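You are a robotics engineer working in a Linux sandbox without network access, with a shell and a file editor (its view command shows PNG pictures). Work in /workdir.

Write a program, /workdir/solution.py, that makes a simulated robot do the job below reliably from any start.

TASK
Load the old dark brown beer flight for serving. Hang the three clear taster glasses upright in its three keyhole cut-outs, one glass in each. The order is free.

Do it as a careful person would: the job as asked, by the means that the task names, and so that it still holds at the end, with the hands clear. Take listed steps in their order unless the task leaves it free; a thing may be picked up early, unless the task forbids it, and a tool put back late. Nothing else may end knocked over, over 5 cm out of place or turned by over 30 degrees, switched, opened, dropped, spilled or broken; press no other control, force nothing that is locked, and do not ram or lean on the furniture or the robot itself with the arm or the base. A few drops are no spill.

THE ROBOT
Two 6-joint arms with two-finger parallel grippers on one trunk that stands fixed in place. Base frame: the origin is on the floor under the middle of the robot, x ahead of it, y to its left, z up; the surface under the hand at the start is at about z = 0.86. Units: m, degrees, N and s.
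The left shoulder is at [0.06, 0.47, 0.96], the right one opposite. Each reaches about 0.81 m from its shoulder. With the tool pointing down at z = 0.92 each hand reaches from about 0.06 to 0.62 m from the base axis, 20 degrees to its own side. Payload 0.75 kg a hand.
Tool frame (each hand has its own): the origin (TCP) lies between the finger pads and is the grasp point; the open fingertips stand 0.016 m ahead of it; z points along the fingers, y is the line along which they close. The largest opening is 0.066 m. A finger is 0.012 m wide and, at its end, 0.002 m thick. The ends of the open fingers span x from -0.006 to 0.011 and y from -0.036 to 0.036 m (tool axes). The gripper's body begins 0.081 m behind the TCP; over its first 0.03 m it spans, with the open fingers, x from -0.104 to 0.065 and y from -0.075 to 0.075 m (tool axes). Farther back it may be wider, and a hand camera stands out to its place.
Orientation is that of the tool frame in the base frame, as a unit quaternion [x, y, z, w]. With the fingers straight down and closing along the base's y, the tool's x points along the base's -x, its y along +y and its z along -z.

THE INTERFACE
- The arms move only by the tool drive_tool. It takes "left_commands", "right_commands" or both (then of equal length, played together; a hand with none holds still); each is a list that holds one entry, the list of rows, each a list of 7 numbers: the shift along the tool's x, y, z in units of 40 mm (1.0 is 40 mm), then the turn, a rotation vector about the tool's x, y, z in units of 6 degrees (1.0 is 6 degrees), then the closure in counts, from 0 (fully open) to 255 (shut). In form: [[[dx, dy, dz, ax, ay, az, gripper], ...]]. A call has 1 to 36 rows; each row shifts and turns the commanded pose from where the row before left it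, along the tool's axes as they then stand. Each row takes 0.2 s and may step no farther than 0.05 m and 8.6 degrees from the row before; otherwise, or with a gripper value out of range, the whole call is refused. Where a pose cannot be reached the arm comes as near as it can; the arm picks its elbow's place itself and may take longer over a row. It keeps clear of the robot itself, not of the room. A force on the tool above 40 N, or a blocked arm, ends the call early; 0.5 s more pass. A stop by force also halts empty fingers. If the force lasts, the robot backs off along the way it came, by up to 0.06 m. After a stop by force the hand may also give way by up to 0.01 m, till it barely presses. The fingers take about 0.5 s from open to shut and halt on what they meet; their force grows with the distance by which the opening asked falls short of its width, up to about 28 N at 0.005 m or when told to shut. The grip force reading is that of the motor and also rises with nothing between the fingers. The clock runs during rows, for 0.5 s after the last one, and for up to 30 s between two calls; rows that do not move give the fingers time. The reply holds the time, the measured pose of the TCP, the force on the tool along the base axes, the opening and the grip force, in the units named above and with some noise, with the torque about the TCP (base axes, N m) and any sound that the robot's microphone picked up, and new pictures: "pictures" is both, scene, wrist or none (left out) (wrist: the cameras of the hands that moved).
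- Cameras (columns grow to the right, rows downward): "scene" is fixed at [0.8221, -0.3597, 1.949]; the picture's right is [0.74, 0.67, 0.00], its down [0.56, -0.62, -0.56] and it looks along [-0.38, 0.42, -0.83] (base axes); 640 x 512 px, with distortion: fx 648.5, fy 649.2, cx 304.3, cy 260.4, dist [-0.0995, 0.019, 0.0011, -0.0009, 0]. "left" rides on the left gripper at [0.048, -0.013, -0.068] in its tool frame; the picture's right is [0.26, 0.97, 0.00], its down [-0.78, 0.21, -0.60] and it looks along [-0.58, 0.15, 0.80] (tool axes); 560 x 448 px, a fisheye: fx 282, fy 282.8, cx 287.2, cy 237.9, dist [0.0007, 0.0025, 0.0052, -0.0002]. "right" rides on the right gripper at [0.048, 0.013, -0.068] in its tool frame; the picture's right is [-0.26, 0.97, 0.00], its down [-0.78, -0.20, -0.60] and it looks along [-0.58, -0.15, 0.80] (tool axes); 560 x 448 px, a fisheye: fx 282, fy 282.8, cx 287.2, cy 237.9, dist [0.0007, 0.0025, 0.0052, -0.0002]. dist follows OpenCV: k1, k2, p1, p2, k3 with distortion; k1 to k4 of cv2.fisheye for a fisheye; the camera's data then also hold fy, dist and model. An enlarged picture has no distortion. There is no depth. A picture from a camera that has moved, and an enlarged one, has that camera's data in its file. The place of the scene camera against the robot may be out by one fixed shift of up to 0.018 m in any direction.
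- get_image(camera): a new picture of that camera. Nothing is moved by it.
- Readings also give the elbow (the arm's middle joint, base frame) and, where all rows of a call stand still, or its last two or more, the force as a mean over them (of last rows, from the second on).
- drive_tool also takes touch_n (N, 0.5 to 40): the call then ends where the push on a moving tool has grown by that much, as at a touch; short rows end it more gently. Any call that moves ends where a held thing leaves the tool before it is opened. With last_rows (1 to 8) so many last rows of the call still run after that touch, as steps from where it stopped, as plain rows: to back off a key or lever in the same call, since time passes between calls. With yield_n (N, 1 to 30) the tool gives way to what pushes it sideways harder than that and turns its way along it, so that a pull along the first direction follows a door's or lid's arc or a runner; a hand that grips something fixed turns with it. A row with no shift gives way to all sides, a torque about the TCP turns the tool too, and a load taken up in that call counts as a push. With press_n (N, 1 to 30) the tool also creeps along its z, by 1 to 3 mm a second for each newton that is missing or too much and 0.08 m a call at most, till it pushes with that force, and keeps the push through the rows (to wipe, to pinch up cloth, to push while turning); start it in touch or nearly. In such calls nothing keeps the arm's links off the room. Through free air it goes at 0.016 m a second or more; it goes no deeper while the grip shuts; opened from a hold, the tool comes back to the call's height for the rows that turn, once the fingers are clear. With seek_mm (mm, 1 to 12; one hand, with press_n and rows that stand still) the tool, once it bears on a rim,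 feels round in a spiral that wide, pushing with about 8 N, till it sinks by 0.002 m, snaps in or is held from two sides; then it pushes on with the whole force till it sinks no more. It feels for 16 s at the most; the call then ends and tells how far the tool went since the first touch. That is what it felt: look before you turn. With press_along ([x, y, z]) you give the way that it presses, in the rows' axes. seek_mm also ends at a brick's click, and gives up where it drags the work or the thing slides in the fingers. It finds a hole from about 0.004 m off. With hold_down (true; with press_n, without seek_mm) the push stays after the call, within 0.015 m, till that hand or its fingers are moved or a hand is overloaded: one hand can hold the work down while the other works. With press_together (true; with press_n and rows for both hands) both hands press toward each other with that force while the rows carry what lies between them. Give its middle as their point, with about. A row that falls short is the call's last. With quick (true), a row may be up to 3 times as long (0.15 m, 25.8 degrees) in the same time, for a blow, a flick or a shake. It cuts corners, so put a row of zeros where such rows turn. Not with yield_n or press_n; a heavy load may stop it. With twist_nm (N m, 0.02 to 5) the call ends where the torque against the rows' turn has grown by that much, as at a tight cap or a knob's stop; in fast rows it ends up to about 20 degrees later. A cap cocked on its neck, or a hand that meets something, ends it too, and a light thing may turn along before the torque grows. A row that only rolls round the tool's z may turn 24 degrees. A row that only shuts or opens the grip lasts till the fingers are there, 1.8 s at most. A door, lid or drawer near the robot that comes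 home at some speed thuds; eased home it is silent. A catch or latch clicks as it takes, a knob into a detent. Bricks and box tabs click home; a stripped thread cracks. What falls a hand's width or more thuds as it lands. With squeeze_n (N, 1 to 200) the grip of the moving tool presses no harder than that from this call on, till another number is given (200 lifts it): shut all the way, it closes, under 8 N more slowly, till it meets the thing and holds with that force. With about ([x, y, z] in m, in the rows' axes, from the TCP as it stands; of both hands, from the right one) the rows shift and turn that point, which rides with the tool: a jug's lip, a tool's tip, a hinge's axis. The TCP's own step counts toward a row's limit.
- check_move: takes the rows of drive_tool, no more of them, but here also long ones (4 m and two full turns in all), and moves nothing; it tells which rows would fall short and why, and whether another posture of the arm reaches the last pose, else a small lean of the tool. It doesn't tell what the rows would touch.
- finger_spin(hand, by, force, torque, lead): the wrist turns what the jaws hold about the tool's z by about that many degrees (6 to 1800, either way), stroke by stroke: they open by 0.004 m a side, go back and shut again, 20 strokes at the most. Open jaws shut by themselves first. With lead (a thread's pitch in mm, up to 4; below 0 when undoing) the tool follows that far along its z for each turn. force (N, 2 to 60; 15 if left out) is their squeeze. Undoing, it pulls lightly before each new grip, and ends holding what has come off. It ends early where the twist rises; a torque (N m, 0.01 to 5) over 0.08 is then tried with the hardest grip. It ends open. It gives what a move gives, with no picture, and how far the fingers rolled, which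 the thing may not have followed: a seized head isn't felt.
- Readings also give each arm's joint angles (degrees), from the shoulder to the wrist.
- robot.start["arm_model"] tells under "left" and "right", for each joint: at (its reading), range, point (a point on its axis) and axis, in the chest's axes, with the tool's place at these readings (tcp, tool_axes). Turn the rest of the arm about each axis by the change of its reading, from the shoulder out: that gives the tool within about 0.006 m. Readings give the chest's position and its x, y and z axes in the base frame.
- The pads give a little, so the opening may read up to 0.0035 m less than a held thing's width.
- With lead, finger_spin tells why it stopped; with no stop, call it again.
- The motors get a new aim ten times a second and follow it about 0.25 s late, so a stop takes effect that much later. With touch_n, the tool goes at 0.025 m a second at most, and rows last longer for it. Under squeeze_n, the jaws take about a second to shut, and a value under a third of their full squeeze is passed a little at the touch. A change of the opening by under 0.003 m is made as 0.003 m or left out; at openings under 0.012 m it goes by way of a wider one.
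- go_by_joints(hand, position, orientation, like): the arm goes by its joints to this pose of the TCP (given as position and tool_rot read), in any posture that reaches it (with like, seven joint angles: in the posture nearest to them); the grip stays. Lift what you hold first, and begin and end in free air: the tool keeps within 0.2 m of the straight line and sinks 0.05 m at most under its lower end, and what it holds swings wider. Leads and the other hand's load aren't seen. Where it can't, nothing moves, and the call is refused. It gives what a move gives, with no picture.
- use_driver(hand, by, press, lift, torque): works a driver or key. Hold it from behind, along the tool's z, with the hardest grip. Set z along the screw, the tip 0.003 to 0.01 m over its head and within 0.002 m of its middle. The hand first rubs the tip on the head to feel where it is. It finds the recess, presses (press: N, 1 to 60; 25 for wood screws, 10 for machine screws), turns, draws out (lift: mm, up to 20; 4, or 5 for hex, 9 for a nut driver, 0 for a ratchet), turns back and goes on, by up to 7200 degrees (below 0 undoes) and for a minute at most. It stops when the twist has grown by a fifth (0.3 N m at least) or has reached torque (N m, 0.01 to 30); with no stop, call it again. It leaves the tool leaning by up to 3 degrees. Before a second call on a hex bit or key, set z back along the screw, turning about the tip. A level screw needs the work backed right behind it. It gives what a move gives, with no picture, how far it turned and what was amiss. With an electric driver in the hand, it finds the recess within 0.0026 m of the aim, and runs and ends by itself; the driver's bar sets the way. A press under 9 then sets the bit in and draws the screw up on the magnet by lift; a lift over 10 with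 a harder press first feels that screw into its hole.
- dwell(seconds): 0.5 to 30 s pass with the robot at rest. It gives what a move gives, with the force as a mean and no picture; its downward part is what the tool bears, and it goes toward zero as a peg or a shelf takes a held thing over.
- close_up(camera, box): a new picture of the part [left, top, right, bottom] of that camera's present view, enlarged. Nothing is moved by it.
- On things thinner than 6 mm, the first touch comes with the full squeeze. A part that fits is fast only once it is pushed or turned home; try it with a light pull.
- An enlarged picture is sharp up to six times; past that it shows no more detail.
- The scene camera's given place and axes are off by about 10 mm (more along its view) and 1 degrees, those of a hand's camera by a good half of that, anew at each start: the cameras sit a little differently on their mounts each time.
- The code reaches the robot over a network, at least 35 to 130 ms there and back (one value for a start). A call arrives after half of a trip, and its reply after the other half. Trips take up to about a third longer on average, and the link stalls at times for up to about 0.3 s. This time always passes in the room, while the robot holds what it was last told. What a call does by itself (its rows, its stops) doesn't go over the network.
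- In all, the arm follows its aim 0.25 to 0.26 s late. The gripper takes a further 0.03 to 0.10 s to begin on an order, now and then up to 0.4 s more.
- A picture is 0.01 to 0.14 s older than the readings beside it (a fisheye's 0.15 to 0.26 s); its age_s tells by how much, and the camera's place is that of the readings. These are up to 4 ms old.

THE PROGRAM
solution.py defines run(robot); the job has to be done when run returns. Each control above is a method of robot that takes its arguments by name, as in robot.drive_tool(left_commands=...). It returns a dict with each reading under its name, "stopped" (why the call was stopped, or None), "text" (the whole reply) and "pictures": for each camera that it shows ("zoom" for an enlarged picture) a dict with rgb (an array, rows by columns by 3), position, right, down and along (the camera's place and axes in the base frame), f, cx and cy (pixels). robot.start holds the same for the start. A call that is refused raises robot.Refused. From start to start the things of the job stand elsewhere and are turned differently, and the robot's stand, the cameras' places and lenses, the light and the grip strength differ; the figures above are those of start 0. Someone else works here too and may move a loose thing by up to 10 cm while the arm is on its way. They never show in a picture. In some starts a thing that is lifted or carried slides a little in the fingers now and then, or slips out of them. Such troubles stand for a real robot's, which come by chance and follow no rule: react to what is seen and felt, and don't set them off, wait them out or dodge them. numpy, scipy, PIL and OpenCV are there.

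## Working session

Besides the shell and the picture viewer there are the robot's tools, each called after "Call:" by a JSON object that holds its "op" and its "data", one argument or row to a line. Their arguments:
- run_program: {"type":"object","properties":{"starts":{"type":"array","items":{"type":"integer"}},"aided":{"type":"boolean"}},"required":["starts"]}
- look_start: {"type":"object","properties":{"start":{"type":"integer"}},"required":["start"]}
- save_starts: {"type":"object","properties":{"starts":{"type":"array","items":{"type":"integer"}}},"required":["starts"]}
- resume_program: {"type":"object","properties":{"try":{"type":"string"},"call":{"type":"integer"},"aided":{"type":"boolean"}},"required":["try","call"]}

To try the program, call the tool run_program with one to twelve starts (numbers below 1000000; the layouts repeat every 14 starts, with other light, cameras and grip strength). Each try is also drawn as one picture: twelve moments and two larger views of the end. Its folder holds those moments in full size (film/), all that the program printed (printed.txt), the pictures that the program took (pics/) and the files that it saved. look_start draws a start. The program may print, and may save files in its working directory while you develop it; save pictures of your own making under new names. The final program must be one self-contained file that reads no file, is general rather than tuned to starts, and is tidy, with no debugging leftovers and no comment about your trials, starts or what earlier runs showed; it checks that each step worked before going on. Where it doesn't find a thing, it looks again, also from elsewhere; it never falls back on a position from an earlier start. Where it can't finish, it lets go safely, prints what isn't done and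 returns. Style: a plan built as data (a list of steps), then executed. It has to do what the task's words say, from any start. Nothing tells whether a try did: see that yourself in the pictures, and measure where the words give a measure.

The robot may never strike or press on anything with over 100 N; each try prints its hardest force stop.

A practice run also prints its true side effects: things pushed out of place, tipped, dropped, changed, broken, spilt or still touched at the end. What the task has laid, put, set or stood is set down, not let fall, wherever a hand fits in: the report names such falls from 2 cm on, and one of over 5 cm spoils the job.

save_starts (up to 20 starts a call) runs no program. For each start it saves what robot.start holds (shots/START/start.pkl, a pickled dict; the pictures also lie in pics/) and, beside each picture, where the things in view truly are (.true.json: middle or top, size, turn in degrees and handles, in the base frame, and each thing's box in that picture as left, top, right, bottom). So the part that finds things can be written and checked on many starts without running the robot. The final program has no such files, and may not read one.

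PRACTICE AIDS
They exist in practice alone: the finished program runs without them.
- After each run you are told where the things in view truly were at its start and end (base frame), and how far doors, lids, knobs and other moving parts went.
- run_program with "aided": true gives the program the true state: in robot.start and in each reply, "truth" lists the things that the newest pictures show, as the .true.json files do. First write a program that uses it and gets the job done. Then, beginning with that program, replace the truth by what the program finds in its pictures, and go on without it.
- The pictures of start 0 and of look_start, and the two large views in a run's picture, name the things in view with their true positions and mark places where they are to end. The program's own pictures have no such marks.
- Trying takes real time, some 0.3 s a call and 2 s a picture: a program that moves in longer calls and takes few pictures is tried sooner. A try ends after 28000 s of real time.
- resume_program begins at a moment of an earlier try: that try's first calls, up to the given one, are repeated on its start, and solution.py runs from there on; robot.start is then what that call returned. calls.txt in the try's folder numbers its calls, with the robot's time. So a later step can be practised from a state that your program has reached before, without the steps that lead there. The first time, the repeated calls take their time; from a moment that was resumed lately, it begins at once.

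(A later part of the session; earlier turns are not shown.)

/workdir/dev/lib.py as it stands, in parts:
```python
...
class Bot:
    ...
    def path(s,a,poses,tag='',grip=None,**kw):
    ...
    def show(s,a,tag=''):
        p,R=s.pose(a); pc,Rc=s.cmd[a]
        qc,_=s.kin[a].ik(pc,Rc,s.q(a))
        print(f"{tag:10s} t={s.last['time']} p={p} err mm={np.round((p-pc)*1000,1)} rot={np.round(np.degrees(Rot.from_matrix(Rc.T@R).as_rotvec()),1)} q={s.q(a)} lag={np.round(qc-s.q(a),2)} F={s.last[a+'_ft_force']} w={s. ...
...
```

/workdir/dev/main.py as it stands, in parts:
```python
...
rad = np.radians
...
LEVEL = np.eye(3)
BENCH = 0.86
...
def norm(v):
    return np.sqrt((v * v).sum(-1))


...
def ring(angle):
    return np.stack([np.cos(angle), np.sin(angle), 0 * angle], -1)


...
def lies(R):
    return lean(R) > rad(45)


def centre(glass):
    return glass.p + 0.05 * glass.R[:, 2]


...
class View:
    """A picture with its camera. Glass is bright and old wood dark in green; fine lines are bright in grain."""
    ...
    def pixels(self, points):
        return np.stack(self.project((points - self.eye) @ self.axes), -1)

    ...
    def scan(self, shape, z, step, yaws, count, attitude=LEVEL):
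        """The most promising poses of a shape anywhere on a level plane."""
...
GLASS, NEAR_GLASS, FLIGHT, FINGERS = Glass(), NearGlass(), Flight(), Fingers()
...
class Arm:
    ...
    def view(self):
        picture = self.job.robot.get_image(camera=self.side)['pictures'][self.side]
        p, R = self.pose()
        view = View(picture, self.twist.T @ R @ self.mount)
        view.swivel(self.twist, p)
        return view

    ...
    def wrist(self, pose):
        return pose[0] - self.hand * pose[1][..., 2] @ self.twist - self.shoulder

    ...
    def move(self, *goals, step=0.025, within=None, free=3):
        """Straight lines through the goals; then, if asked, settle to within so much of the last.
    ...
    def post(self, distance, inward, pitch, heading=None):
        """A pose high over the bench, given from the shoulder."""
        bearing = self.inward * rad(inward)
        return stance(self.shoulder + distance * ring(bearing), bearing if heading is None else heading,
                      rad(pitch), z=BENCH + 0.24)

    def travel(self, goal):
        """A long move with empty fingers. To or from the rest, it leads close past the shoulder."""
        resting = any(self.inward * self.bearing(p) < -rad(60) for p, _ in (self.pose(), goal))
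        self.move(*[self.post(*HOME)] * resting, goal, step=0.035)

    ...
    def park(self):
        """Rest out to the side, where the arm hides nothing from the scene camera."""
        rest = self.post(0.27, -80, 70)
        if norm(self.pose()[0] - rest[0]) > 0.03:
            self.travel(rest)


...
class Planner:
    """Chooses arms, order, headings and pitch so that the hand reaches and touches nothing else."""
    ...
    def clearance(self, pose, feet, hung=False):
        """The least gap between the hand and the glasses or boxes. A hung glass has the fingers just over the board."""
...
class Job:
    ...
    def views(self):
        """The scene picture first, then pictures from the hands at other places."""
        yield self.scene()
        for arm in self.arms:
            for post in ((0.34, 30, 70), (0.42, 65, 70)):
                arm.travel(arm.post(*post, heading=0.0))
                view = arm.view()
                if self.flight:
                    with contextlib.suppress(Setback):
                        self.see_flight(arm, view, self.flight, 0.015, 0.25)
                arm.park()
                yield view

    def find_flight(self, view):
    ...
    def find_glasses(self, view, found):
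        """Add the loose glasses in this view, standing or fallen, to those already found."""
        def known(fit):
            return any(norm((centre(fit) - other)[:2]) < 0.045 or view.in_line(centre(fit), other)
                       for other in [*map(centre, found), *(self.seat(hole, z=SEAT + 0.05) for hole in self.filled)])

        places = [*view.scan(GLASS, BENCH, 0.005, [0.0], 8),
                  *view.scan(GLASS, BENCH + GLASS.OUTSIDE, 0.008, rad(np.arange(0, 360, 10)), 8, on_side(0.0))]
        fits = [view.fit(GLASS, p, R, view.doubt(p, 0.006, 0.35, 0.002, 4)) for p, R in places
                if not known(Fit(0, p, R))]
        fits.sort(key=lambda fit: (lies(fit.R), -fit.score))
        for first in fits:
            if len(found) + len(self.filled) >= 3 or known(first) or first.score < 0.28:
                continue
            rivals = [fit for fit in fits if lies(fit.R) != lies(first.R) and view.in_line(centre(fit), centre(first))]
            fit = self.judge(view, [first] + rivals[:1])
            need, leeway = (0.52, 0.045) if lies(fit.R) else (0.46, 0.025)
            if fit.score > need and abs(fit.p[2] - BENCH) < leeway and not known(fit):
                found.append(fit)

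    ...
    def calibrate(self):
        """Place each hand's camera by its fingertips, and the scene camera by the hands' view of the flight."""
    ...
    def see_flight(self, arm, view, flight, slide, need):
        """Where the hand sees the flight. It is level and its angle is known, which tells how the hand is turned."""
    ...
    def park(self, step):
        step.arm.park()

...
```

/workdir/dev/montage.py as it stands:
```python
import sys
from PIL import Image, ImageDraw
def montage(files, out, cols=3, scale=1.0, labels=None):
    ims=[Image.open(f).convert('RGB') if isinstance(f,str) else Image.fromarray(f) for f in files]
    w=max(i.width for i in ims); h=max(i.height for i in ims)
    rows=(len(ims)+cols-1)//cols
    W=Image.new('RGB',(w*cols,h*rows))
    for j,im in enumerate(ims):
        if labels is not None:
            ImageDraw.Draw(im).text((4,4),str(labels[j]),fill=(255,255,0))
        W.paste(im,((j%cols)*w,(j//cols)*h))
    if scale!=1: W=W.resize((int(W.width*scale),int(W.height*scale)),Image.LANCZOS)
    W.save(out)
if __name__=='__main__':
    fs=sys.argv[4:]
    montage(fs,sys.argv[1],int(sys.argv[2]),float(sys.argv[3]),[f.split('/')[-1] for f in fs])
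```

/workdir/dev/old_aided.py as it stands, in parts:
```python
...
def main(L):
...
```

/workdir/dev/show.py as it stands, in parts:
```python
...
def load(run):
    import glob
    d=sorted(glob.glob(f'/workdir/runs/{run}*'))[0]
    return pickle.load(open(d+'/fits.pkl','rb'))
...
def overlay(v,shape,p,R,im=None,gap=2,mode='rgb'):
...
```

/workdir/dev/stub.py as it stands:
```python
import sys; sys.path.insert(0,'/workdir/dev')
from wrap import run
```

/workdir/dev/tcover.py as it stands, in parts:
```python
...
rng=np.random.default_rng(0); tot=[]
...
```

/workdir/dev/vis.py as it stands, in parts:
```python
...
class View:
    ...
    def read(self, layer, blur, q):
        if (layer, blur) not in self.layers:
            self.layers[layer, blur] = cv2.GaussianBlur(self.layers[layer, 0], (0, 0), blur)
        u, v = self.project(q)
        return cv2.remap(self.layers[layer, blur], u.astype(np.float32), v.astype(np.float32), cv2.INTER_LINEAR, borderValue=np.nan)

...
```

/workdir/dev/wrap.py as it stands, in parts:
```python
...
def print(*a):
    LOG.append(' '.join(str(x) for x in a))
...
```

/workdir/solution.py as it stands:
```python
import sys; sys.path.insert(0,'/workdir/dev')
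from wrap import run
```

```bash
cd /workdir && cp dev/main_v11.py solution.py; for s in 130 186 161; do echo == $s; grep -E "PLAN|Looking|^     (fetch|hang|stand|pick)|sharpen.* s=0\.[4-9]|find_glasses.* s=0\.(4[6-9]|[5-9])|fetch/see_glass" runs/036_start$s/log.txt | sed -E 's/ tilt=\[[^]]*\]//; s/ d=\[[^]]*\]//; s/ mounts.*//; s/ +/ /g' | cut -c1-130 | head -60; done
```

```text
== 130
 #18 t=60.1 survey/find_glasses Glass s=0.54 E=[-6.1 -6.6 -7.5] true=[0.482, 0.034, 0.913] 0
 #18 t=60.1 survey/find_glasses Glass s=0.55 E=[ -9.8 -2.4 -10.2] true=[0.424, -0.151, 0.913] 0
 #18 t=60.1 survey/find_glasses Glass s=0.50 E=[ 0.9 -28.8 -20.8] true=[0.482, 0.034, 0.913] 0
 #19 t=60.1 judge/sharpen Glass s=0.71 E=[-12.2 5.3 -3.6] true=[0.424, -0.151, 0.913] 0
 #20 t=60.1 judge/sharpen Glass s=0.72 E=[-10.1 5. 2. ] true=[0.482, 0.034, 0.913] 0
 #20 t=60.1 judge/sharpen Glass s=0.48 E=[ -0.2 -33.2 -23.7] true=[0.482, 0.034, 0.913] 0
 #21 t=60.1 judge/sharpen Glass s=0.41 E=[-14.9 8.6 1.5] true=[0.673, -0.205, 0.913] 0
 #42 t=125.2 survey/find_glasses Glass s=0.49 E=[285.1 443.2 -40.7] true=[0.482, 0.034, 0.913] 0
 #47 t=150.2 survey/find_glasses Glass s=0.57 E=[-0.6 0.2 -2.2] true=[0.673, -0.205, 0.913] 0
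 #47 t=150.2 survey/find_glasses Glass s=0.65 E=[ 3.6 10.4 -8. ] true=[0.424, -0.151, 0.913] 0
PLAN 6.3s [647. 42. 969.] shift [-22.9 -3.4 29. ]
 fetch left [472. 39. 860.] -31 15
 hang left 1 -15 15
 fetch left [ 413. -145. 860.] -75 30
 hang left 0 -15 30
 fetch right [ 672. -204. 860.] 2 15
 hang right 2 15 15
 #50 t=168.6 fetch/see_glass rGlass s=0.66 E=[ 3.8 -1.5 -1. ] true=[0.482, 0.034, 0.913] 0
 #115 t=265.8 survey/find_glasses Glass s=0.55 E=[ -9.4 -2.8 -10.6] true=[0.424, -0.151, 0.913] 0
 #116 t=265.8 judge/sharpen Glass s=0.70 E=[-12.4 5. -3.8] true=[0.424, -0.151, 0.913] 0
 #123 t=265.8 judge/sharpen Glass s=0.45 E=[-14. 6. 0.3] true=[0.673, -0.205, 0.913] 0
 #135 t=329.2 survey/find_glasses Glass s=0.46 E=[-39.9 332.2 -66.8] true=[0.651, 0.048, 0.959] 1
 #140 t=353.4 survey/find_glasses Glass s=0.58 E=[-0.8 -0.4 -2.6] true=[0.673, -0.205, 0.913] 0
 #140 t=353.4 survey/find_glasses Glass s=0.56 E=[ 9.8 1.3 -8. ] true=[0.673, -0.205, 0.913] 0
 #143 t=373.2 fetch/see_glass rGlass s=0.61 E=[ 4.3 -9.9 7.8] true=[0.424, -0.151, 0.913] 0
 #215 t=481.1 survey/find_glasses Glass s=0.48 E=[ -0.2 81. -21.7] true=[0.673, -0.205, 0.913] 0
 #233 t=540.1 survey/find_glasses Glass s=0.55 E=[ 15.9 22.5 -18. ] true=[0.652, 0.137, 0.96] 0
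 #233 t=540.1 survey/find_glasses Glass s=0.49 E=[ 19.8 20.8 -17.1] true=[0.651, 0.047, 0.96] 1
 #233 t=540.1 survey/find_glasses Glass s=0.46 E=[-37.1 292.4 -72.2] true=[0.652, 0.137, 0.96] 0
 #238 t=564.5 survey/find_glasses Glass s=0.57 E=[-0.2 -0.3 -1.9] true=[0.673, -0.205, 0.913] 0
 #238 t=564.5 survey/find_glasses Glass s=0.56 E=[ 8.8 1.4 -6.6] true=[0.673, -0.205, 0.913] 0
 #241 t=579.4 fetch/see_glass rGlass s=0.61 E=[ 8.8 -5. -8.7] true=[0.673, -0.205, 0.913] 0
== 186
 #18 t=61.6 survey/find_glasses Glass s=0.56 E=[-4.3 -6.4 -9.8] true=[0.482, 0.034, 0.913] 0
 #18 t=61.6 survey/find_glasses Glass s=0.54 E=[-4.3 -8.5 -6.6] true=[0.424, -0.151, 0.913] 0
 #18 t=61.6 survey/find_glasses Glass s=0.52 E=[ 5.7 -35.7 -25.6] true=[0.424, -0.151, 0.913] 0
 #18 t=61.6 survey/find_glasses Glass s=0.48 E=[ 1.3 -17.4 -23.7] true=[0.482, 0.034, 0.913] 0
 #18 t=61.6 survey/find_glasses Glass s=0.48 E=[214.5 45.9 -24.3] true=[0.482, 0.034, 0.913] 0
 #19 t=61.6 judge/sharpen Glass s=0.72 E=[-12.9 7.5 4.7] true=[0.482, 0.034, 0.913] 0
 #20 t=61.6 judge/sharpen Glass s=0.71 E=[-9.4 4.4 4.3] true=[0.424, -0.151, 0.913] 0
 #20 t=61.6 judge/sharpen Glass s=0.52 E=[ 3.5 -35.6 -24.6] true=[0.424, -0.151, 0.913] 0
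 #22 t=61.6 judge/sharpen Glass s=0.47 E=[-13.9 18.8 14.1] true=[0.673, -0.205, 0.913] 0
PLAN 8.7s [641. 58. 969.] shift [-26.3 -1.3 -8.7]
 fetch left [469. 41. 860.] -55 20
 hang left 1 -14 20
 fetch left [ 415. -147. 860.] -75 30
 hang left 0 -8 30
 fetch right [ 660. -187. 860.] 4 15
 hang right 2 22 15
 #25 t=89.3 fetch/see_glass rGlass s=0.54 E=[12.8 1.5 3.3] true=[0.482, 0.034, 0.913] 0
 #80 t=182.1 survey/find_glasses Glass s=0.52 E=[-5.2 -5.7 -5. ] true=[0.424, -0.151, 0.913] 0
 #80 t=182.1 survey/find_glasses Glass s=0.51 E=[ 5.9 -35.9 -27.3] true=[0.424, -0.151, 0.913] 0
 #80 t=182.1 survey/find_glasses Glass s=0.46 E=[185.8 82.2 -25. ] true=[0.673, -0.205, 0.913] 0
 #81 t=182.1 judge/sharpen Glass s=0.71 E=[-9.6 3.7 3.6] true=[0.424, -0.151, 0.913] 0
 #81 t=182.1 judge/sharpen Glass s=0.51 E=[ 5.1 -42.1 -30.1] true=[0.424, -0.151, 0.913] 0
 #89 t=182.1 judge/sharpen Glass s=0.56 E=[-0.5 -4.3 -5.4] true=[0.673, -0.205, 0.913] 0
#89 Looking again, because something has been moved.
 #90 t=182.1 survey/find_glasses Glass s=0.53 E=[-4.9 -7.2 -6.7] true=[0.424, -0.151, 0.913] 0
 #90 t=182.1 survey/find_glasses Glass s=0.52 E=[ 6. -38. -28.6] true=[0.424, -0.151, 0.913] 0
 #91 t=182.1 judge/sharpen Glass s=0.73 E=[-8.3 2.3 2.1] true=[0.424, -0.151, 0.913] 0
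 #91 t=182.1 judge/sharpen Glass s=0.49 E=[ 3.5 -34. -23.4] true=[0.424, -0.151, 0.913] 0
 #96 t=182.1 judge/sharpen Glass s=0.45 E=[-13.4 17. 12.8] true=[0.673, -0.205, 0.913] 0
 #118 t=289.6 survey/find_glasses Glass s=0.63 E=[ 4. 7.9 -1.1] true=[0.673, -0.205, 0.913] 0
 #118 t=289.6 survey/find_glasses Glass s=0.46 E=[ 72.5 25.4 -62.7] true=[0.673, -0.205, 0.913] 0
PLAN 1.7s [641. 60. 969.] shift [-26.3 -1.3 -8.7]
 fetch left [ 416. -149. 860.] -69 30
 hang left 0 -8 30
 fetch right [ 677. -196. 860.] -3 15
 hang right 2 22 15
 #121 t=310.9 fetch/see_glass rGlass s=0.52 E=[11.5 -3. 6.2] true=[0.424, -0.151, 0.913] 0
#123 Looking again, because the glass is not where it was.
 #127 t=329.1 survey/find_glasses Glass s=0.50 E=[-3.6 -9.8 -6.5] true=[0.421, -0.238, 0.913] 0
 #127 t=329.1 survey/find_glasses Glass s=0.47 E=[ 7.6 -41.6 -27.3] true=[0.421, -0.238, 0.913] 0
 #128 t=329.1 judge/sharpen Glass s=0.73 E=[-7.4 1.8 2.5] true=[0.421, -0.238, 0.913] 0
 #133 t=329.1 judge/sharpen Glass s=0.53 E=[ -1.1 -6.2 -11.2] true=[0.651, 0.049, 0.963] 0
 #156 t=417.7 survey/find_glasses Glass s=0.66 E=[-0.1 7.3 -0.1] true=[0.673, -0.205, 0.913] 0
 #156 t=417.7 survey/find_glasses Glass s=0.46 E=[157.3 148.6 -46.2] true=[0.673, -0.205, 0.913] 0
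PLAN 1.3s [640. 61. 969.] shift [-26.3 -1.3 -8.7]
 fetch right [ 414. -237. 860.] 18 20
 hang right 2 22 20
 fetch right [ 673. -197. 860.] -3 30
 stand right [ 444. -124. 860.] 57 30
 fetch left [ 444. -124. 860.] -72 30
 hang left 0 -8 30
 #158 t=431.8 fetch/see_glass rGlass s=0.65 E=[-1. 0.4 -2. ] true=[0.421, -0.238, 0.913] 0
 #209 t=517.7 survey/find_glasses Glass s=0.48 E=[ 47. 30.9 -75.1] true=[0.651, 0.049, 0.963] 0
 #210 t=517.7 judge/sharpen Glass s=0.46 E=[ 3.8 -12.1 -13.9] true=[0.651, -0.04, 0.963] 1
 #235 t=605.0 survey/find_glasses Glass s=0.61 E=[-0.3 13.9 -3.7] true=[0.673, -0.205, 0.913] 0
 #238 t=620.1 fetch/see_glass rGlass s=0.69 E=[ 4.2 4.5 -6.6] true=[0.673, -0.205, 0.913] 0
 #286 t=713.8 fetch/see_glass rGlass s=0.57 E=[11.5 -3.8 7.2] true=[0.437, -0.115, 0.913] 0
== 161
 #18 t=60.6 survey/find_glasses Glass s=0.54 E=[ -1.1 -15.3 -8.7] true=[0.405, -0.122, 0.913] 0
 #18 t=60.6 survey/find_glasses Glass s=0.49 E=[-3.8 -6.4 -5.5] true=[0.44, 0.32, 0.913] 0
 #18 t=60.6 survey/find_glasses Glass s=0.47 E=[ 269.9 -338.7 -30.5] true=[0.526, -0.172, 0.913] 0
 #18 t=60.6 survey/find_glasses Glass s=0.51 E=[ 229.7 -318.9 -35.6] true=[0.526, -0.172, 0.913] 0
 #18 t=60.6 survey/find_glasses Glass s=0.46 E=[ 261.3 -290.2 1. ] true=[0.526, -0.172, 0.913] 0
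 #18 t=60.6 survey/find_glasses Glass s=0.52 E=[ 232.4 -360.4 -55.5] true=[0.526, -0.172, 0.913] 0
 #19 t=60.6 judge/sharpen Glass s=0.74 E=[ -1.2 -10.8 -5.1] true=[0.405, -0.122, 0.913] 0
 #20 t=60.6 judge/sharpen Glass s=0.74 E=[-3.7 -4.8 -2.9] true=[0.44, 0.32, 0.913] 0
 #26 t=60.6 judge/sharpen Glass s=0.51 E=[ 232.4 -373.8 -62.6] true=[0.526, -0.172, 0.913] 0
 #27 t=60.6 judge/sharpen Glass s=0.50 E=[ 228.2 -307. -32.1] true=[0.526, -0.172, 0.913] 0
 #45 t=128.2 survey/find_glasses Glass s=0.52 E=[ 20.1 17.2 -23.3] true=[0.44, 0.32, 0.913] 0
 #45 t=128.2 survey/find_glasses Glass s=0.46 E=[194.1 210.7 -21.2] true=[0.44, 0.32, 0.913] 0
 #50 t=153.5 survey/find_glasses Glass s=0.46 E=[ 23.6 10.2 -20.7] true=[0.526, -0.172, 0.913] 0
 #50 t=153.5 survey/find_glasses Glass s=0.46 E=[ 31.4 13.7 -27.9] true=[0.526, -0.172, 0.913] 0
PLAN 1.1s [599. 98. 969.] shift [-18.3 -2.1 1.2]
 fetch left [ 404. -133. 860.] -75 30
 hang left 1 -14 30
 fetch left [437. 314. 860.] -8 30
 hang left 0 -7 30
 #58 t=202.0 fetch/see_glass rGlass s=0.59 E=[ 0.3 -1.9 -2.6] true=[0.405, -0.122, 0.913] 0
 #120 t=298.6 survey/find_glasses Glass s=0.47 E=[-3.5 -5.8 -4.9] true=[0.44, 0.32, 0.913] 0
 #120 t=298.6 survey/find_glasses Glass s=0.52 E=[ 229. -315.1 -31.6] true=[0.526, -0.172, 0.913] 0
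 #120 t=298.6 survey/find_glasses Glass s=0.48 E=[ 260. -281.8 -1.3] true=[0.526, -0.172, 0.913] 0
 #120 t=298.6 survey/find_glasses Glass s=0.54 E=[ 233. -365.3 -56.4] true=[0.526, -0.172, 0.913] 0
 #121 t=298.6 judge/sharpen Glass s=0.74 E=[-3.7 -4.7 -2.8] true=[0.44, 0.32, 0.913] 0
 #123 t=298.6 judge/sharpen Glass s=0.59 E=[ -2.9 -22.4 -11.2] true=[0.526, -0.172, 0.913] 0
#123 Looking again, because something has been moved.
 #124 t=298.6 survey/find_glasses Glass s=0.47 E=[-3.8 -6.4 -5.5] true=[0.44, 0.32, 0.913] 0
 #124 t=298.6 survey/find_glasses Glass s=0.51 E=[ 229.5 -317.7 -35.7] true=[0.526, -0.172, 0.913] 0
 #125 t=298.6 judge/sharpen Glass s=0.73 E=[-3.6 -4.4 -2.6] true=[0.44, 0.32, 0.913] 0
 #126 t=298.6 judge/sharpen Glass s=0.58 E=[ -2.5 -19.9 -9.8] true=[0.526, -0.172, 0.913] 0
PLAN 0.8s [600. 99. 969.] shift [-18.3 -2.1 1.2]
 fetch left [437. 314. 860.] -7 30
 hang left 0 -7 30
 fetch right [ 523. -192. 860.] 10 15
 hang right 2 21 15
 #128 t=330.9 fetch/see_glass rGlass s=0.64 E=[ 1. -3.6 -2.8] true=[0.44, 0.32, 0.913] 0
 #178 t=407.6 survey/find_glasses Glass s=0.47 E=[ 270.1 -335.4 -31.7] true=[0.526, -0.172, 0.913] 0
 #178 t=407.6 survey/find_glasses Glass s=0.52 E=[ 228.3 -311.2 -29.2] true=[0.526, -0.172, 0.913] 0
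 #178 t=407.6 survey/find_glasses Glass s=0.47 E=[ 262.3 -291.6 -5.2] true=[0.526, -0.172, 0.913] 0
 #178 t=407.6 survey/find_glasses Glass s=0.54 E=[ 232.3 -361.5 -54.3] true=[0.526, -0.172, 0.913] 0
 #183 t=407.6 judge/sharpen Glass s=0.59 E=[ -2.2 -18.1 -8.8] true=[0.526, -0.172, 0.913] 0
 #185 t=427.9 fetch/see_glass rGlass s=0.57 E=[ 7.9 -5.1 -4.1] true=[0.526, -0.172, 0.913] 0
 #248 t=524.4 survey/find_glasses Glass s=0.52 E=[ 153.6 -504.1 -84.7] true=[0.602, 0.01, 0.962] 4
 #248 t=524.4 survey/find_glasses Glass s=0.47 E=[ 216.2 -458.7 -79.8] true=[0.602, 0.01, 0.962] 4
 #248 t=524.4 survey/find_glasses Glass s=0.56 E=[ 156.3 -544. -104.2] true=[0.602, 0.01, 0.962] 4
```

```bash
cd /workdir && cat > dev/vhand.py <<'E'
import sys; sys.path.insert(0,'/workdir/dev')
from sdata import *
import main as M, show
from montage import montage
ims=[];lab=[]
for run,ns in (('036_start161',(40,45,50,55)),('036_start130',(37,42,47))):
    F=show.load(run); N=sorted({f['n'] for f in F if f['who']=='find_glasses' and f['picture'].get('model')=='fisheye'})[:4]
    for n in N:
        L=[f for f in F if f['n']==n and f['who']=='find_glasses']; f=max(L,key=lambda f:f['fit'][0]*(not M.lies(f['fit'][2])))
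        ims.append(show.overlay(show.view(f),M.GLASS,*f['fit'][1:])); lab.append(f"{run} {n} {f['fit'][0]:.2f}")
montage(ims,'/tmp/m.png',4,0.85,lab)
E
python dev/vhand.py
```

```text
(no output)
```

View /tmp/m.png

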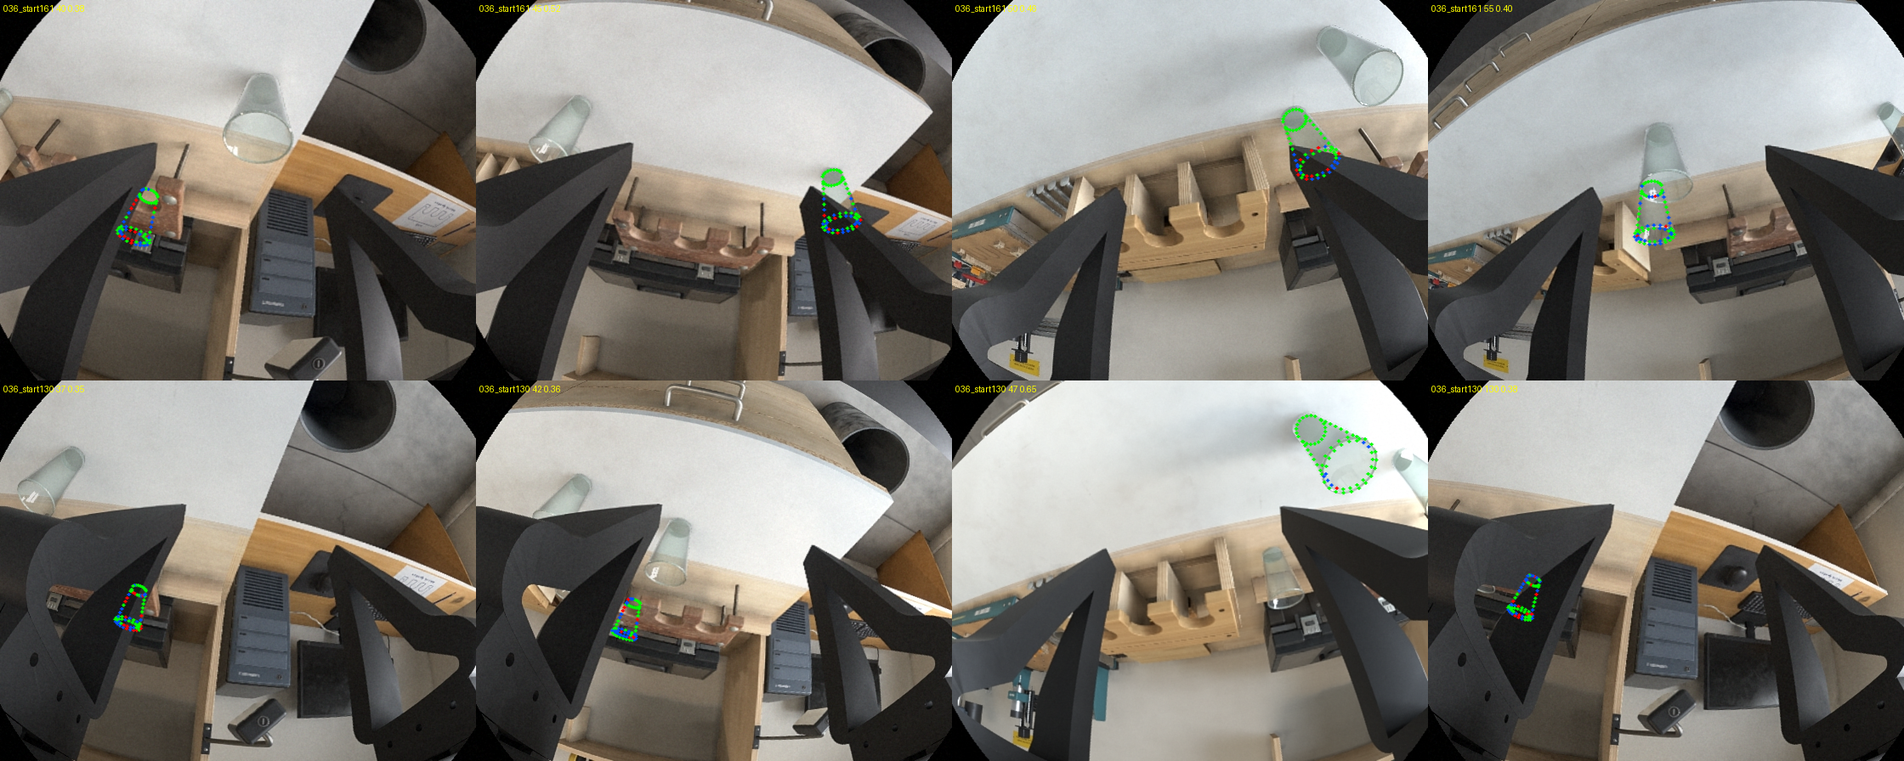

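```bash
cd /workdir && cat dev/tcover.py; cat > dev/tcover2.py <<'E'
"""which hand looks show a whole glass clear of the fingers"""
import sys; sys.path.insert(0,'/workdir/dev')
from sdata import *
import main as M, itertools
class R: start=pickle.load(open('shots/0/start.pkl','rb')); Refused=Exception
job=M.Job(R); rng=np.random.default_rng(0)
pts=np.array([(x,y,M.BENCH) for x in np.arange(0.26,0.76,0.04) for y in np.arange(-0.32,0.43,0.04)])
body=np.concatenate([r*M.ring(np.arange(8)*np.pi/4)+[0,0,z] for r,z in((0.021,0),(0.033,0.105))])
cams={}
for arm in job.arms:
    # the fingers: dark in most start pictures
    S=[pickle.load(open(f'shots/{k}/start.pkl','rb')) for k in range(0,40)]
    dark=np.mean([s['pictures'][arm.side]['rgb'].mean(-1)<85 for s in S],0)>0.55
    s=S[0]; P=s['pictures'][arm.side]; p=np.array(s[arm.side+'_position']); Rm=M.Rot.from_quat(s[arm.side+'_tool_rot']).as_matrix()
    v=M.View(P,np.zeros(3)); cams[arm.side]=(v,(v.eye-p)@Rm,Rm.T@v.axes,dark)
def cover(arm,post):
    v,e,A,dark=cams[arm.side]; p,Rm=arm.post(*post[:3],heading=arm.inward*M.rad(post[3])); v.eye=p+Rm@e; v.axes=Rm@A
    uv=v.pixels(pts[:,None]+body); ok=((uv>8)&(uv<v.size-8)).all(-1); u=np.clip(uv,0,v.size-1).astype(int)
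    return ((ok&~dark[u[...,1],u[...,0]]).mean(1)>0.93)&(M.norm(pts+[0,0,0.05]-v.eye)<0.5)
def able(arm,post):
    goal=arm.post(*post[:3],heading=arm.inward*M.rad(post[3])); path=[]
    arm.pose=lambda:arm.post(*M.HOME); arm.follow=lambda P,*a:path.extend(P)
    try: arm.move(goal,step=0.035)
    except M.Setback: return False
    q=np.degrees(path); return M.norm(arm.wrist(goal))<0.55 and q[:,4].min()>18 and q[:,4].max()<100 and abs(np.diff(q,axis=0)).max()<20 and abs(q[:,[3,5]]).max()<160
def show(posts):
    n=sum(cover(a,p).astype(int) for a in job.arms for p in posts); print(posts,'none',(n==0).mean().round(3),'under 2',(n<2).mean().round(3),'under 3',(n<3).mean().round(3)); return n
show([(0.34,30,70,0),(0.42,65,70,0)])
C={p:sum(cover(a,p).astype(int) for a in job.arms) for p in itertools.product((0.3,0.36,0.42,0.48),(20,35,50,65),(45,55,65,75),(-25,-10,0,15,30)) if all(able(a,p) for a in job.arms)}
print(len(C)); val=lambda n:(1-0.3**n).mean()
for k in (2,3):
    best=[list(C)[i] for i in rng.choice(len(C),k)]
    for it in range(6):
        for i in range(k): best[i]=max(C,key=lambda p:val(sum(C[b] for j,b in enumerate(best) if j!=i)+C[p]))
    n=show(best)
print(n.reshape(13,-1)[::-1,::-1])
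E
python dev/tcover2.py
```

```text
import sys,pickle,time; sys.path.insert(0,'dev')
from main import *
from obst import FL
import json
np.set_printoptions(precision=3,suppress=True)
class R: pass
rng=np.random.default_rng(0); tot=[]
for i in range(14):
    r=R(); r.start=pickle.load(open(f'shots/{i}/start.pkl','rb')); job=Job(r)
    T=json.load(open(f'shots/{i}/pics/000_scene.true.json'))['things']
    job.flight=(np.r_[FL[i][0]-0.031,FL[i][1],BOARD],LEVEL); G=[np.r_[t['centre'][:2],BENCH] for t in T if 'glass' in t['name']]
    out=[]
    for k in range(3):
        line=''
        for a in np.arange(0,360,30):
            foot=G[k]+0.09*ring(rad(a)); waist=foot-0.06*ring(rad(a))+0.028*UP
            rel=foot-job.flight[0]
            if rel[1]>0.28 or rel[0]<-0.33 or (rel[0]>-0.09 and abs(rel[1])<0.19) or any(norm(foot-g)<0.08 for g in G[:k]+G[k+1:]): line+='.'; continue
            job.fallen=[(waist,rad(a+180))]; job.standing=G[:k]+G[k+1:]; job.filled=set()
            c,steps=Planner(job).righting(*job.fallen[0])
            ch=steps[0].arm.side[0] if steps else None
            if not steps:
                job.standing=[]; job.filled={0,2}; c,steps=Planner(job).righting(*job.fallen[0]); ch=steps[0].arm.side[0].upper() if steps else 'X'
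            line+=ch; tot.append(c)
        out.append(f'{G[k][:2]} {line}')
    print(i,*out,flush=True)
tot=np.array(tot); print(len(tot),np.isfinite(tot).mean(),np.percentile(tot[np.isfinite(tot)],[50,80,95]))
[(0.34, 30, 70, 0), (0.42, 65, 70, 0)] none 0.271 under 2 0.773 under 3 0.972
291
[(0.3, 50, 75, 0), (0.42, 35, 45, 30)] none 0.117 under 2 0.765 under 3 0.996
[(0.42, 65, 55, 30), (0.48, 50, 45, -25), (0.36, 20, 75, 15)] none 0.057 under 2 0.421 under 3 0.915
[[1 1 1 1 1 1 1 1 1 2 2 2 1 1 1 1 1 1 1]
 [1 1 1 1 2 2 2 1 2 2 2 2 2 2 2 2 2 1 1]
 [1 1 2 2 2 2 1 1 2 2 2 2 2 2 1 2 2 2 2]
 [1 2 2 2 2 2 1 1 2 2 2 2 2 1 1 2 2 2 2]
 [2 2 2 2 2 1 1 1 2 3 4 3 2 1 1 1 3 3 2]
 [2 2 2 2 1 1 1 2 3 2 2 2 3 2 1 2 2 3 3]
 [2 2 2 2 1 1 2 2 2 2 2 2 2 2 2 2 2 3 3]
 [1 2 2 2 2 2 3 3 3 3 2 2 3 3 2 1 2 3 2]
 [1 1 2 2 2 2 2 2 3 2 2 2 2 3 2 2 1 1 2]
 [1 1 1 2 2 1 2 2 2 2 2 2 2 3 2 1 1 1 0]
 [0 0 0 1 1 2 2 2 2 2 2 2 2 1 1 1 1 1 0]
 [0 0 0 1 1 1 1 2 2 2 2 1 1 1 1 1 1 1 0]
 [0 0 1 1 1 1 1 1 1 0 0 0 1 1 1 1 1 1 1]]
```

```bash
cd /workdir && python - <<'E'
s=open('dev/tcover2.py').read()
s=s.replace("    q=np.degrees(path); return ","""    poses=tuple(map(np.array,zip(*map(arm.place,path)))); job.flight=(np.array([0.552,0.05,M.BOARD]),M.LEVEL)
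    arm.clear=M.Planner(job).clearance(poses,np.zeros((0,3))).min()
    q=np.degrees(path); return arm.clear>0.045 and """)
s=s.replace("show([(0.34,30,70,0),(0.42,65,70,0)])","""for p in [(0.34,30,70,0),(0.42,65,70,0)]: able(job.arms[0],p); print('old clear',job.arms[0].clear)""")
s=s.replace("(0.3,0.36,0.42,0.48),(20,35,50,65),(45,55,65,75),(-25,-10,0,15,30)","(0.26,0.3,0.36,0.42,0.48),(20,35,50,65),(45,55,65,75),(-25,-10,0,15,30)").replace("for k in (2,3):","for k in (3,3,4,4):")
s=s.replace("    n=show(best)\n","    n=show(best); print(val(n).round(3),[(able(job.arms[0],p),job.arms[0].clear.round(3))[1] for p in best])\n    if k==3: print(n.reshape(13,-1)[::-2,::-1])\n").replace("print(n.reshape(13,-1)[::-1,::-1])","print(n.reshape(13,-1)[::-2,::-1])")
open('dev/tcover2.py','w').write(s)
E
python dev/tcover2.py
```

```text
old clear 0.036177894484459475
old clear 0.06363723279325584
269
[(0.42, 35, 45, 0), (0.36, 35, 55, 15), (0.26, 65, 55, 0)] none 0.012 under 2 0.441 under 3 0.947
0.812 [np.float64(0.05), np.float64(0.06), np.float64(0.069)]
[[1 1 1 1 1 1 1 1 1 1 0 1 1 1 1 1 1 1 1]
 [1 1 2 2 2 2 2 2 2 2 2 2 2 2 2 2 2 2 2]
 [1 2 2 2 2 2 2 2 2 2 2 2 2 2 2 2 2 2 2]
 [3 3 3 3 2 2 2 1 2 2 2 2 2 1 2 2 2 2 2]
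 [1 2 2 2 2 2 2 1 2 4 4 3 3 1 2 2 1 1 1]
 [1 1 1 1 1 1 1 1 1 2 2 2 2 1 1 1 1 1 1]
 [1 1 1 1 1 1 1 1 1 1 2 1 1 1 1 1 0 1 1]]
[(0.36, 35, 55, 15), (0.42, 35, 45, 0), (0.26, 65, 55, 0)] none 0.012 under 2 0.441 under 3 0.947
0.812 [np.float64(0.06), np.float64(0.05), np.float64(0.069)]
[[1 1 1 1 1 1 1 1 1 1 0 1 1 1 1 1 1 1 1]
 [1 1 2 2 2 2 2 2 2 2 2 2 2 2 2 2 2 2 2]
 [1 2 2 2 2 2 2 2 2 2 2 2 2 2 2 2 2 2 2]
 [3 3 3 3 2 2 2 1 2 2 2 2 2 1 2 2 2 2 2]
 [1 2 2 2 2 2 2 1 2 4 4 3 3 1 2 2 1 1 1]
 [1 1 1 1 1 1 1 1 1 2 2 2 2 1 1 1 1 1 1]
 [1 1 1 1 1 1 1 1 1 1 2 1 1 1 1 1 0 1 1]]
[(0.42, 35, 45, 0), (0.26, 65, 55, 0), (0.3, 50, 75, 0), (0.42, 35, 45, 30)] none 0.016 under 2 0.134 under 3 0.761
0.887 [np.float64(0.05), np.float64(0.069), np.float64(0.063), np.float64(0.051)]
[(0.42, 35, 45, 0), (0.26, 65, 55, 0), (0.48, 65, 55, 30), (0.48, 50, 45, -25)] none 0.012 under 2 0.162 under 3 0.717
0.888 [np.float64(0.05), np.float64(0.069), np.float64(0.066), np.float64(0.059)]
[[1 1 1 1 1 1 2 2 2 3 2 3 2 2 2 1 1 1 1]
 [1 1 2 2 2 2 2 2 4 4 4 4 4 3 2 2 2 2 2]
 [2 2 2 2 2 2 2 3 4 4 6 4 4 4 3 3 3 3 2]
 [3 3 3 3 2 3 3 2 2 2 2 2 2 2 3 4 3 2 2]
 [0 1 2 2 2 2 2 2 3 4 4 3 3 2 2 1 1 1 2]
 [1 2 2 2 2 2 2 2 3 4 3 3 3 2 2 2 2 2 2]
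 [1 1 1 2 2 2 2 1 1 1 2 1 1 1 2 2 1 2 2]]
```

```bash
cd /workdir && sed -e 's/(-25,-10,0,15,30)/(0,)/; s/(20,35,50,65),(45,55,65,75)/(20,28,35,42,50,58,65,72),(40,45,50,55,65,75)/; s/for k in (3,3,4,4)/for k in (3,3,3)/' dev/tcover2.py > dev/tcover3.py && python dev/tcover3.py | grep -v '^ \[\|^\[\['; python dev/tcover3.py | tail -7
```

```text
old clear 0.036177894484459475
old clear 0.06363723279325584
188
[(0.26, 72, 50, 0), (0.36, 50, 50, 0), (0.42, 35, 45, 0)] none 0.016 under 2 0.421 under 3 0.923
0.816 [np.float64(0.07), np.float64(0.064), np.float64(0.05)]
[(0.26, 72, 50, 0), (0.42, 35, 45, 0), (0.36, 50, 50, 0)] none 0.016 under 2 0.421 under 3 0.923
0.816 [np.float64(0.07), np.float64(0.05), np.float64(0.064)]
[(0.42, 35, 45, 0), (0.26, 72, 50, 0), (0.36, 50, 50, 0)] none 0.016 under 2 0.421 under 3 0.923
0.816 [np.float64(0.05), np.float64(0.07), np.float64(0.064)]
[[1 1 1 1 1 1 1 1 1 1 0 1 1 1 1 1 1 1 1]
 [1 1 1 1 2 2 2 2 2 2 2 2 2 1 2 2 2 1 1]
 [1 2 2 2 2 2 2 2 4 4 4 3 4 3 2 2 2 2 2]
 [2 2 3 3 2 2 2 3 2 2 2 2 2 2 3 2 2 2 1]
 [0 2 2 2 2 2 2 2 3 4 4 4 3 2 2 2 2 2 2]
 [1 1 2 1 1 1 1 1 2 2 2 2 2 2 1 1 1 1 1]
 [1 1 1 1 1 1 1 1 1 2 2 2 1 1 1 1 0 1 1]]
```

```bash
cd /workdir && python - <<'E'
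s=open('dev/main.py').read()
def rep(a,b):
    global s
    assert s.count(a)==1,a; s=s.replace(a,b)
rep('''        for arm in self.arms:
            for post in ((0.34, 30, 70), (0.42, 65, 70)):
                arm.travel(arm.post(*post, heading=0.0))
                view = arm.view()
                if self.flight:
                    with contextlib.suppress(Setback):
                        self.see_flight(arm, view, self.flight, 0.015, 0.25)
                arm.park()
                yield view
''','''        for post, arm in itertools.product(((0.42, 35, 45), (0.36, 50, 50), (0.26, 72, 50)), self.arms):
            arm.travel(arm.post(*post, heading=0.0))
            view = arm.view()
            if self.flight:
                with contextlib.suppress(Setback):
                    self.see_flight(arm, view, self.flight, 0.015, 0.25)
            arm.park()
            yield view
''')
rep('''        places = [*view.scan(GLASS, BENCH, 0.005, [0.0], 8),
''','''        places = [*((p, LEVEL) for p in self.standing), *view.scan(GLASS, BENCH, 0.005, [0.0], 10),
''')
rep("or first.score < 0.28:","or first.score < (0.35 if lies(first.R) else 0.22):")
open('dev/main.py','w').write(s)
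E
cat > dev/surv.py <<'E'
"""practice only: every hand look, each searched on its own"""
import sys,pickle; sys.path.insert(0,'/workdir/dev')
import numpy as np, main as M
def run(robot):
    job=M.Job(robot); job.calibrate(); T=[np.array(t['centre']) for t in robot.get_image(camera='scene')['truth'] if t['name']=='taster glass']; out=[]
    for v in job.views():
        found=[]; job.find_glasses(v,found); row=[]
        for f in found:
            k=int(np.argmin([M.norm(M.centre(f)-t) for t in T])); row.append(f"{'L' if M.lies(f.R) else 'S'}{k} {f.score:.2f} {M.norm((M.centre(f)-T[k])[:2])*1000:.0f}mm")
        out.append(', '.join(sorted(row)))
    open('looks.txt','w').write('\n'.join(out)+'\n')
E
printf "import sys; sys.path.insert(0,'/workdir/dev')\nfrom surv import run\n" > solution.py
```

```text
(no output)
```

Call:
{"op": "run_program", "data": {
  "starts": [161,130,156,151],
  "aided": true
}}

```text
start 161: the program ran to its end; ended at 235 s after 58 calls; force stops 0; side effects: none; picture: runs/037_start161/film.png
truly, at the start (base frame, m): taster glass middle [0.44, 0.32, 0.913], turned 103.0 degrees; old beer flight first keyhole top [0.602, 0.19, 0.906], turned -90.0 degrees; taster glass middle [0.405, -0.122, 0.913], turned -68.0 degrees; old beer flight second keyhole top [0.602, 0.1, 0.906], turned -90.0 degrees; taster glass middle [0.526, -0.172, 0.913], turned -44.0 degrees; old beer flight third keyhole top [0.601, 0.01, 0.906], turned -90.0 degrees; grimy carriage bolt middle [0.577, 0.235, 0.917], turned -90.0 degrees; small-headed carriage bolt middle [0.575, -0.033, 0.917], turned -90.0 degrees; old beer flight middle [0.633, 0.1, 0.959], turned -90.0 degrees; top tool drawer middle [0.452, 0.069, 0.713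], slid to 0.0 (shut 0.0, open 0.36); grimy carriage bolt middle [0.693, 0.233, 0.917], turned -90.0 degrees; grimy carriage bolt middle [0.691, -0.025, 0.917], turned -90.0 degrees
truly, at the end (base frame, m): taster glass middle [0.44, 0.32, 0.913], turned 103.0 degrees; old beer flight first keyhole top [0.602, 0.19, 0.906], turned -90.0 degrees; taster glass middle [0.405, -0.122, 0.913], turned -68.0 degrees; old beer flight second keyhole top [0.602, 0.1, 0.906], turned -90.0 degrees; taster glass middle [0.526, -0.172, 0.913], turned -44.0 degrees
truly, parts that move: top tool drawer slides from 0 (shut) to 360 (open) mm: 0 at the start, 0 to 0 on the way, 0 at the end; top supply drawer slides from 0 (shut) to 360 (open) mm: 0 at the start, 0 to 0 on the way, 0 at the end; first toolbox latch turns from 0 (shut) to 80 (open) degrees: -0 at the start, -0 to -0 on the way, -0 at the end; work light button slides from 0 (shut) to 2 (open) mm: -0 at the start, -0 to -0 on the way, -0 at the end

start 130: the program ran to its end; ended at 237 s after 60 calls; force stops 0; side effects: none; picture: runs/037_start130/film.png
truly, at the start (base frame, m): taster glass middle [0.482, 0.034, 0.913], turned -177.0 degrees; taster glass middle [0.424, -0.151, 0.913], turned -141.0 degrees; old beer flight second keyhole top [0.652, 0.05, 0.906], turned -90.0 degrees; taster glass middle [0.673, -0.205, 0.913], turned -58.0 degrees; old beer flight third keyhole top [0.651, -0.04, 0.906], turned -90.0 degrees; small-headed carriage bolt middle [0.625, -0.083, 0.917], turned -90.0 degrees; work light button middle [0.56, 0.368, 1.153], slid to -0.0 (shut 0.0, open 0.002)
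truly, at the end (base frame, m): taster glass middle [0.482, 0.034, 0.913], turned -177.0 degrees; old beer flight first keyhole top [0.652, 0.14, 0.906], turned -90.0 degrees; taster glass middle [0.424, -0.151, 0.913], turned -141.0 degrees; taster glass middle [0.673, -0.205, 0.913], turned -58.0 degrees
truly, parts that move: work light button slides from 0 (shut) to 2 (open) mm: -0 at the start, -0 to -0 on the way, -0 at the end

start 156: the program ran to its end; ended at 233 s after 52 calls; force stops 0; side effects: none; picture: runs/037_start156/film.png
truly, at the start (base frame, m): taster glass middle [0.418, 0.3, 0.913], turned 177.0 degrees; old beer flight first keyhole top [0.552, 0.14, 0.906], turned -90.0 degrees; taster glass middle [0.284, 0.005, 0.913], turned 82.0 degrees; old beer flight second keyhole top [0.552, 0.05, 0.906], turned -90.0 degrees; taster glass middle [0.403, -0.218, 0.913], turned -111.0 degrees; old beer flight third keyhole top [0.551, -0.04, 0.906], turned -90.0 degrees; small-headed carriage bolt middle [0.525, -0.083, 0.917], turned -90.0 degrees; grimy carriage bolt middle [0.527, 0.185, 0.917], turned -90.0 degrees; old beer flight middle [0.583, 0.05, 0.959], turned -90.0 degrees; top tool drawer middle [0.402, 0.019, 0.713], slid to 0.0 (shut 0.0, open 0.36); grimy carriage bolt middle [0.641, -0.075, 0.917], turned -90.0 degrees; grimy carriage bolt middle [0.643, 0.183, 0.917], turned -90.0 degrees
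truly, at the end (base frame, m): taster glass middle [0.418, 0.3, 0.913], turned 177.0 degrees; old beer flight first keyhole top [0.552, 0.14, 0.906], turned -90.0 degrees; taster glass middle [0.284, 0.005, 0.913], turned 82.0 degrees; old beer flight second keyhole top [0.552, 0.05, 0.906], turned -90.0 degrees; taster glass middle [0.403, -0.218, 0.913], turned -111.0 degrees; old beer flight third keyhole top [0.551, -0.04, 0.906], turned -90.0 degrees
truly, parts that move: top tool drawer slides from 0 (shut) to 360 (open) mm: 0 at the start, 0 to 0 on the way, 0 at the end; top supply drawer slides from 0 (shut) to 360 (open) mm: 0 at the start, 0 to 0 on the way, 0 at the end; first toolbox latch turns from 0 (shut) to 80 (open) degrees: -0 at the start, -0 to -0 on the way, -0 at the end; work light button slides from 0 (shut) to 2 (open) mm: -0 at the start, -0 to -0 on the way, -0 at the end; second toolbox latch turns from 0 (shut) to 80 (open) degrees: -0 at the start, -0 to -0 on the way, -0 at the end

start 151: the program ran to its end; ended at 231 s after 52 calls; force stops 0; side effects: none; picture: runs/037_start151/film.png
truly, at the start (base frame, m): taster glass middle [0.536, 0.385, 0.913], turned 97.0 degrees; taster glass middle [0.354, 0.069, 0.913], turned 129.0 degrees; old beer flight second keyhole top [0.602, 0.15, 0.906], turned -90.0 degrees; taster glass middle [0.588, -0.054, 0.913], turned -102.0 degrees; old beer flight third keyhole top [0.601, 0.06, 0.906], turned -90.0 degrees; small-headed carriage bolt middle [0.575, 0.017, 0.917], turned -90.0 degrees; old beer flight middle [0.633, 0.15, 0.959], turned -90.0 degrees; grimy carriage bolt middle [0.691, 0.025, 0.917], turned -90.0 degrees; top tool drawer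 middle [0.452, 0.119, 0.713], slid to 0.0 (shut 0.0, open 0.36)
truly, at the end (base frame, m): taster glass middle [0.536, 0.385, 0.913], turned 97.0 degrees; old beer flight first keyhole top [0.602, 0.24, 0.906], turned -90.0 degrees; taster glass middle [0.354, 0.069, 0.913], turned 129.0 degrees; old beer flight second keyhole top [0.602, 0.15, 0.906], turned -90.0 degrees; taster glass middle [0.588, -0.054, 0.913], turned -102.0 degrees; old beer flight third keyhole top [0.601, 0.06, 0.906], turned -90.0 degrees
truly, parts that move: top tool drawer slides from 0 (shut) to 360 (open) mm: 0 at the start, 0 to 0 on the way, 0 at the end; top supply drawer slides from 0 (shut) to 360 (open) mm: 0 at the start, 0 to 0 on the way, 0 at the end; work light button slides from 0 (shut) to 2 (open) mm: -0 at the start, -0 to -0 on the way, -0 at the end; first toolbox latch turns from 0 (shut) to 80 (open) degrees: -0 at the start, -0 to -0 on the way, -0 at the end
```

```bash
cd /workdir && cp dev/main_v11.py solution.py; for d in runs/037_*; do echo == $d; cat $d/looks.txt; done
```

```text
== runs/037_start130
S0 0.71 12mm, S1 0.70 16mm
S2 0.55 2mm
S2 0.60 3mm
S0 0.59 7mm, S2 0.52 9mm
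S0 0.71 3mm, S1 0.68 5mm, S2 0.49 13mm
S1 0.49 18mm
S1 0.56 12mm
== runs/037_start151
S0 0.75 6mm, S1 0.69 5mm, S2 0.71 8mm
S0 0.74 11mm, S2 0.61 10mm
S2 0.65 23mm
S0 0.64 22mm, S2 0.58 18mm

S0 0.49 21mm, S1 0.59 17mm
S1 0.59 47mm
== runs/037_start156
S0 0.74 0mm, S1 0.72 1mm, S2 0.68 1mm


S0 0.73 4mm
S2 0.71 9mm
S0 0.70 7mm, S1 0.67 11mm, S2 0.58 16mm
S1 0.87 10mm, S2 0.65 11mm
== runs/037_start161
S0 0.73 6mm, S1 0.72 12mm, S2 0.60 8mm
S0 0.59 2mm
S2 0.63 3mm
S0 0.75 7mm, S2 0.55 20mm
S1 0.73 7mm, S2 0.61 8mm
S0 0.61 9mm
S1 0.58 9mm, S2 0.50 9mm
```

```bash
cd /workdir && python - <<'E'
s=open('dev/main.py').read()
a="norm((centre(fit) - other)[:2]) < 0.045 or view.in_line"
assert s.count(a)==1; open('dev/main.py','w').write(s.replace(a,"norm((centre(fit) - other)[:2]) < 0.06 or view.in_line"))
E
cp dev/main.py dev/main_v13.py; touch dev/KNOCK; cp dev/stub.py solution.py
```

```text
(no output)
```

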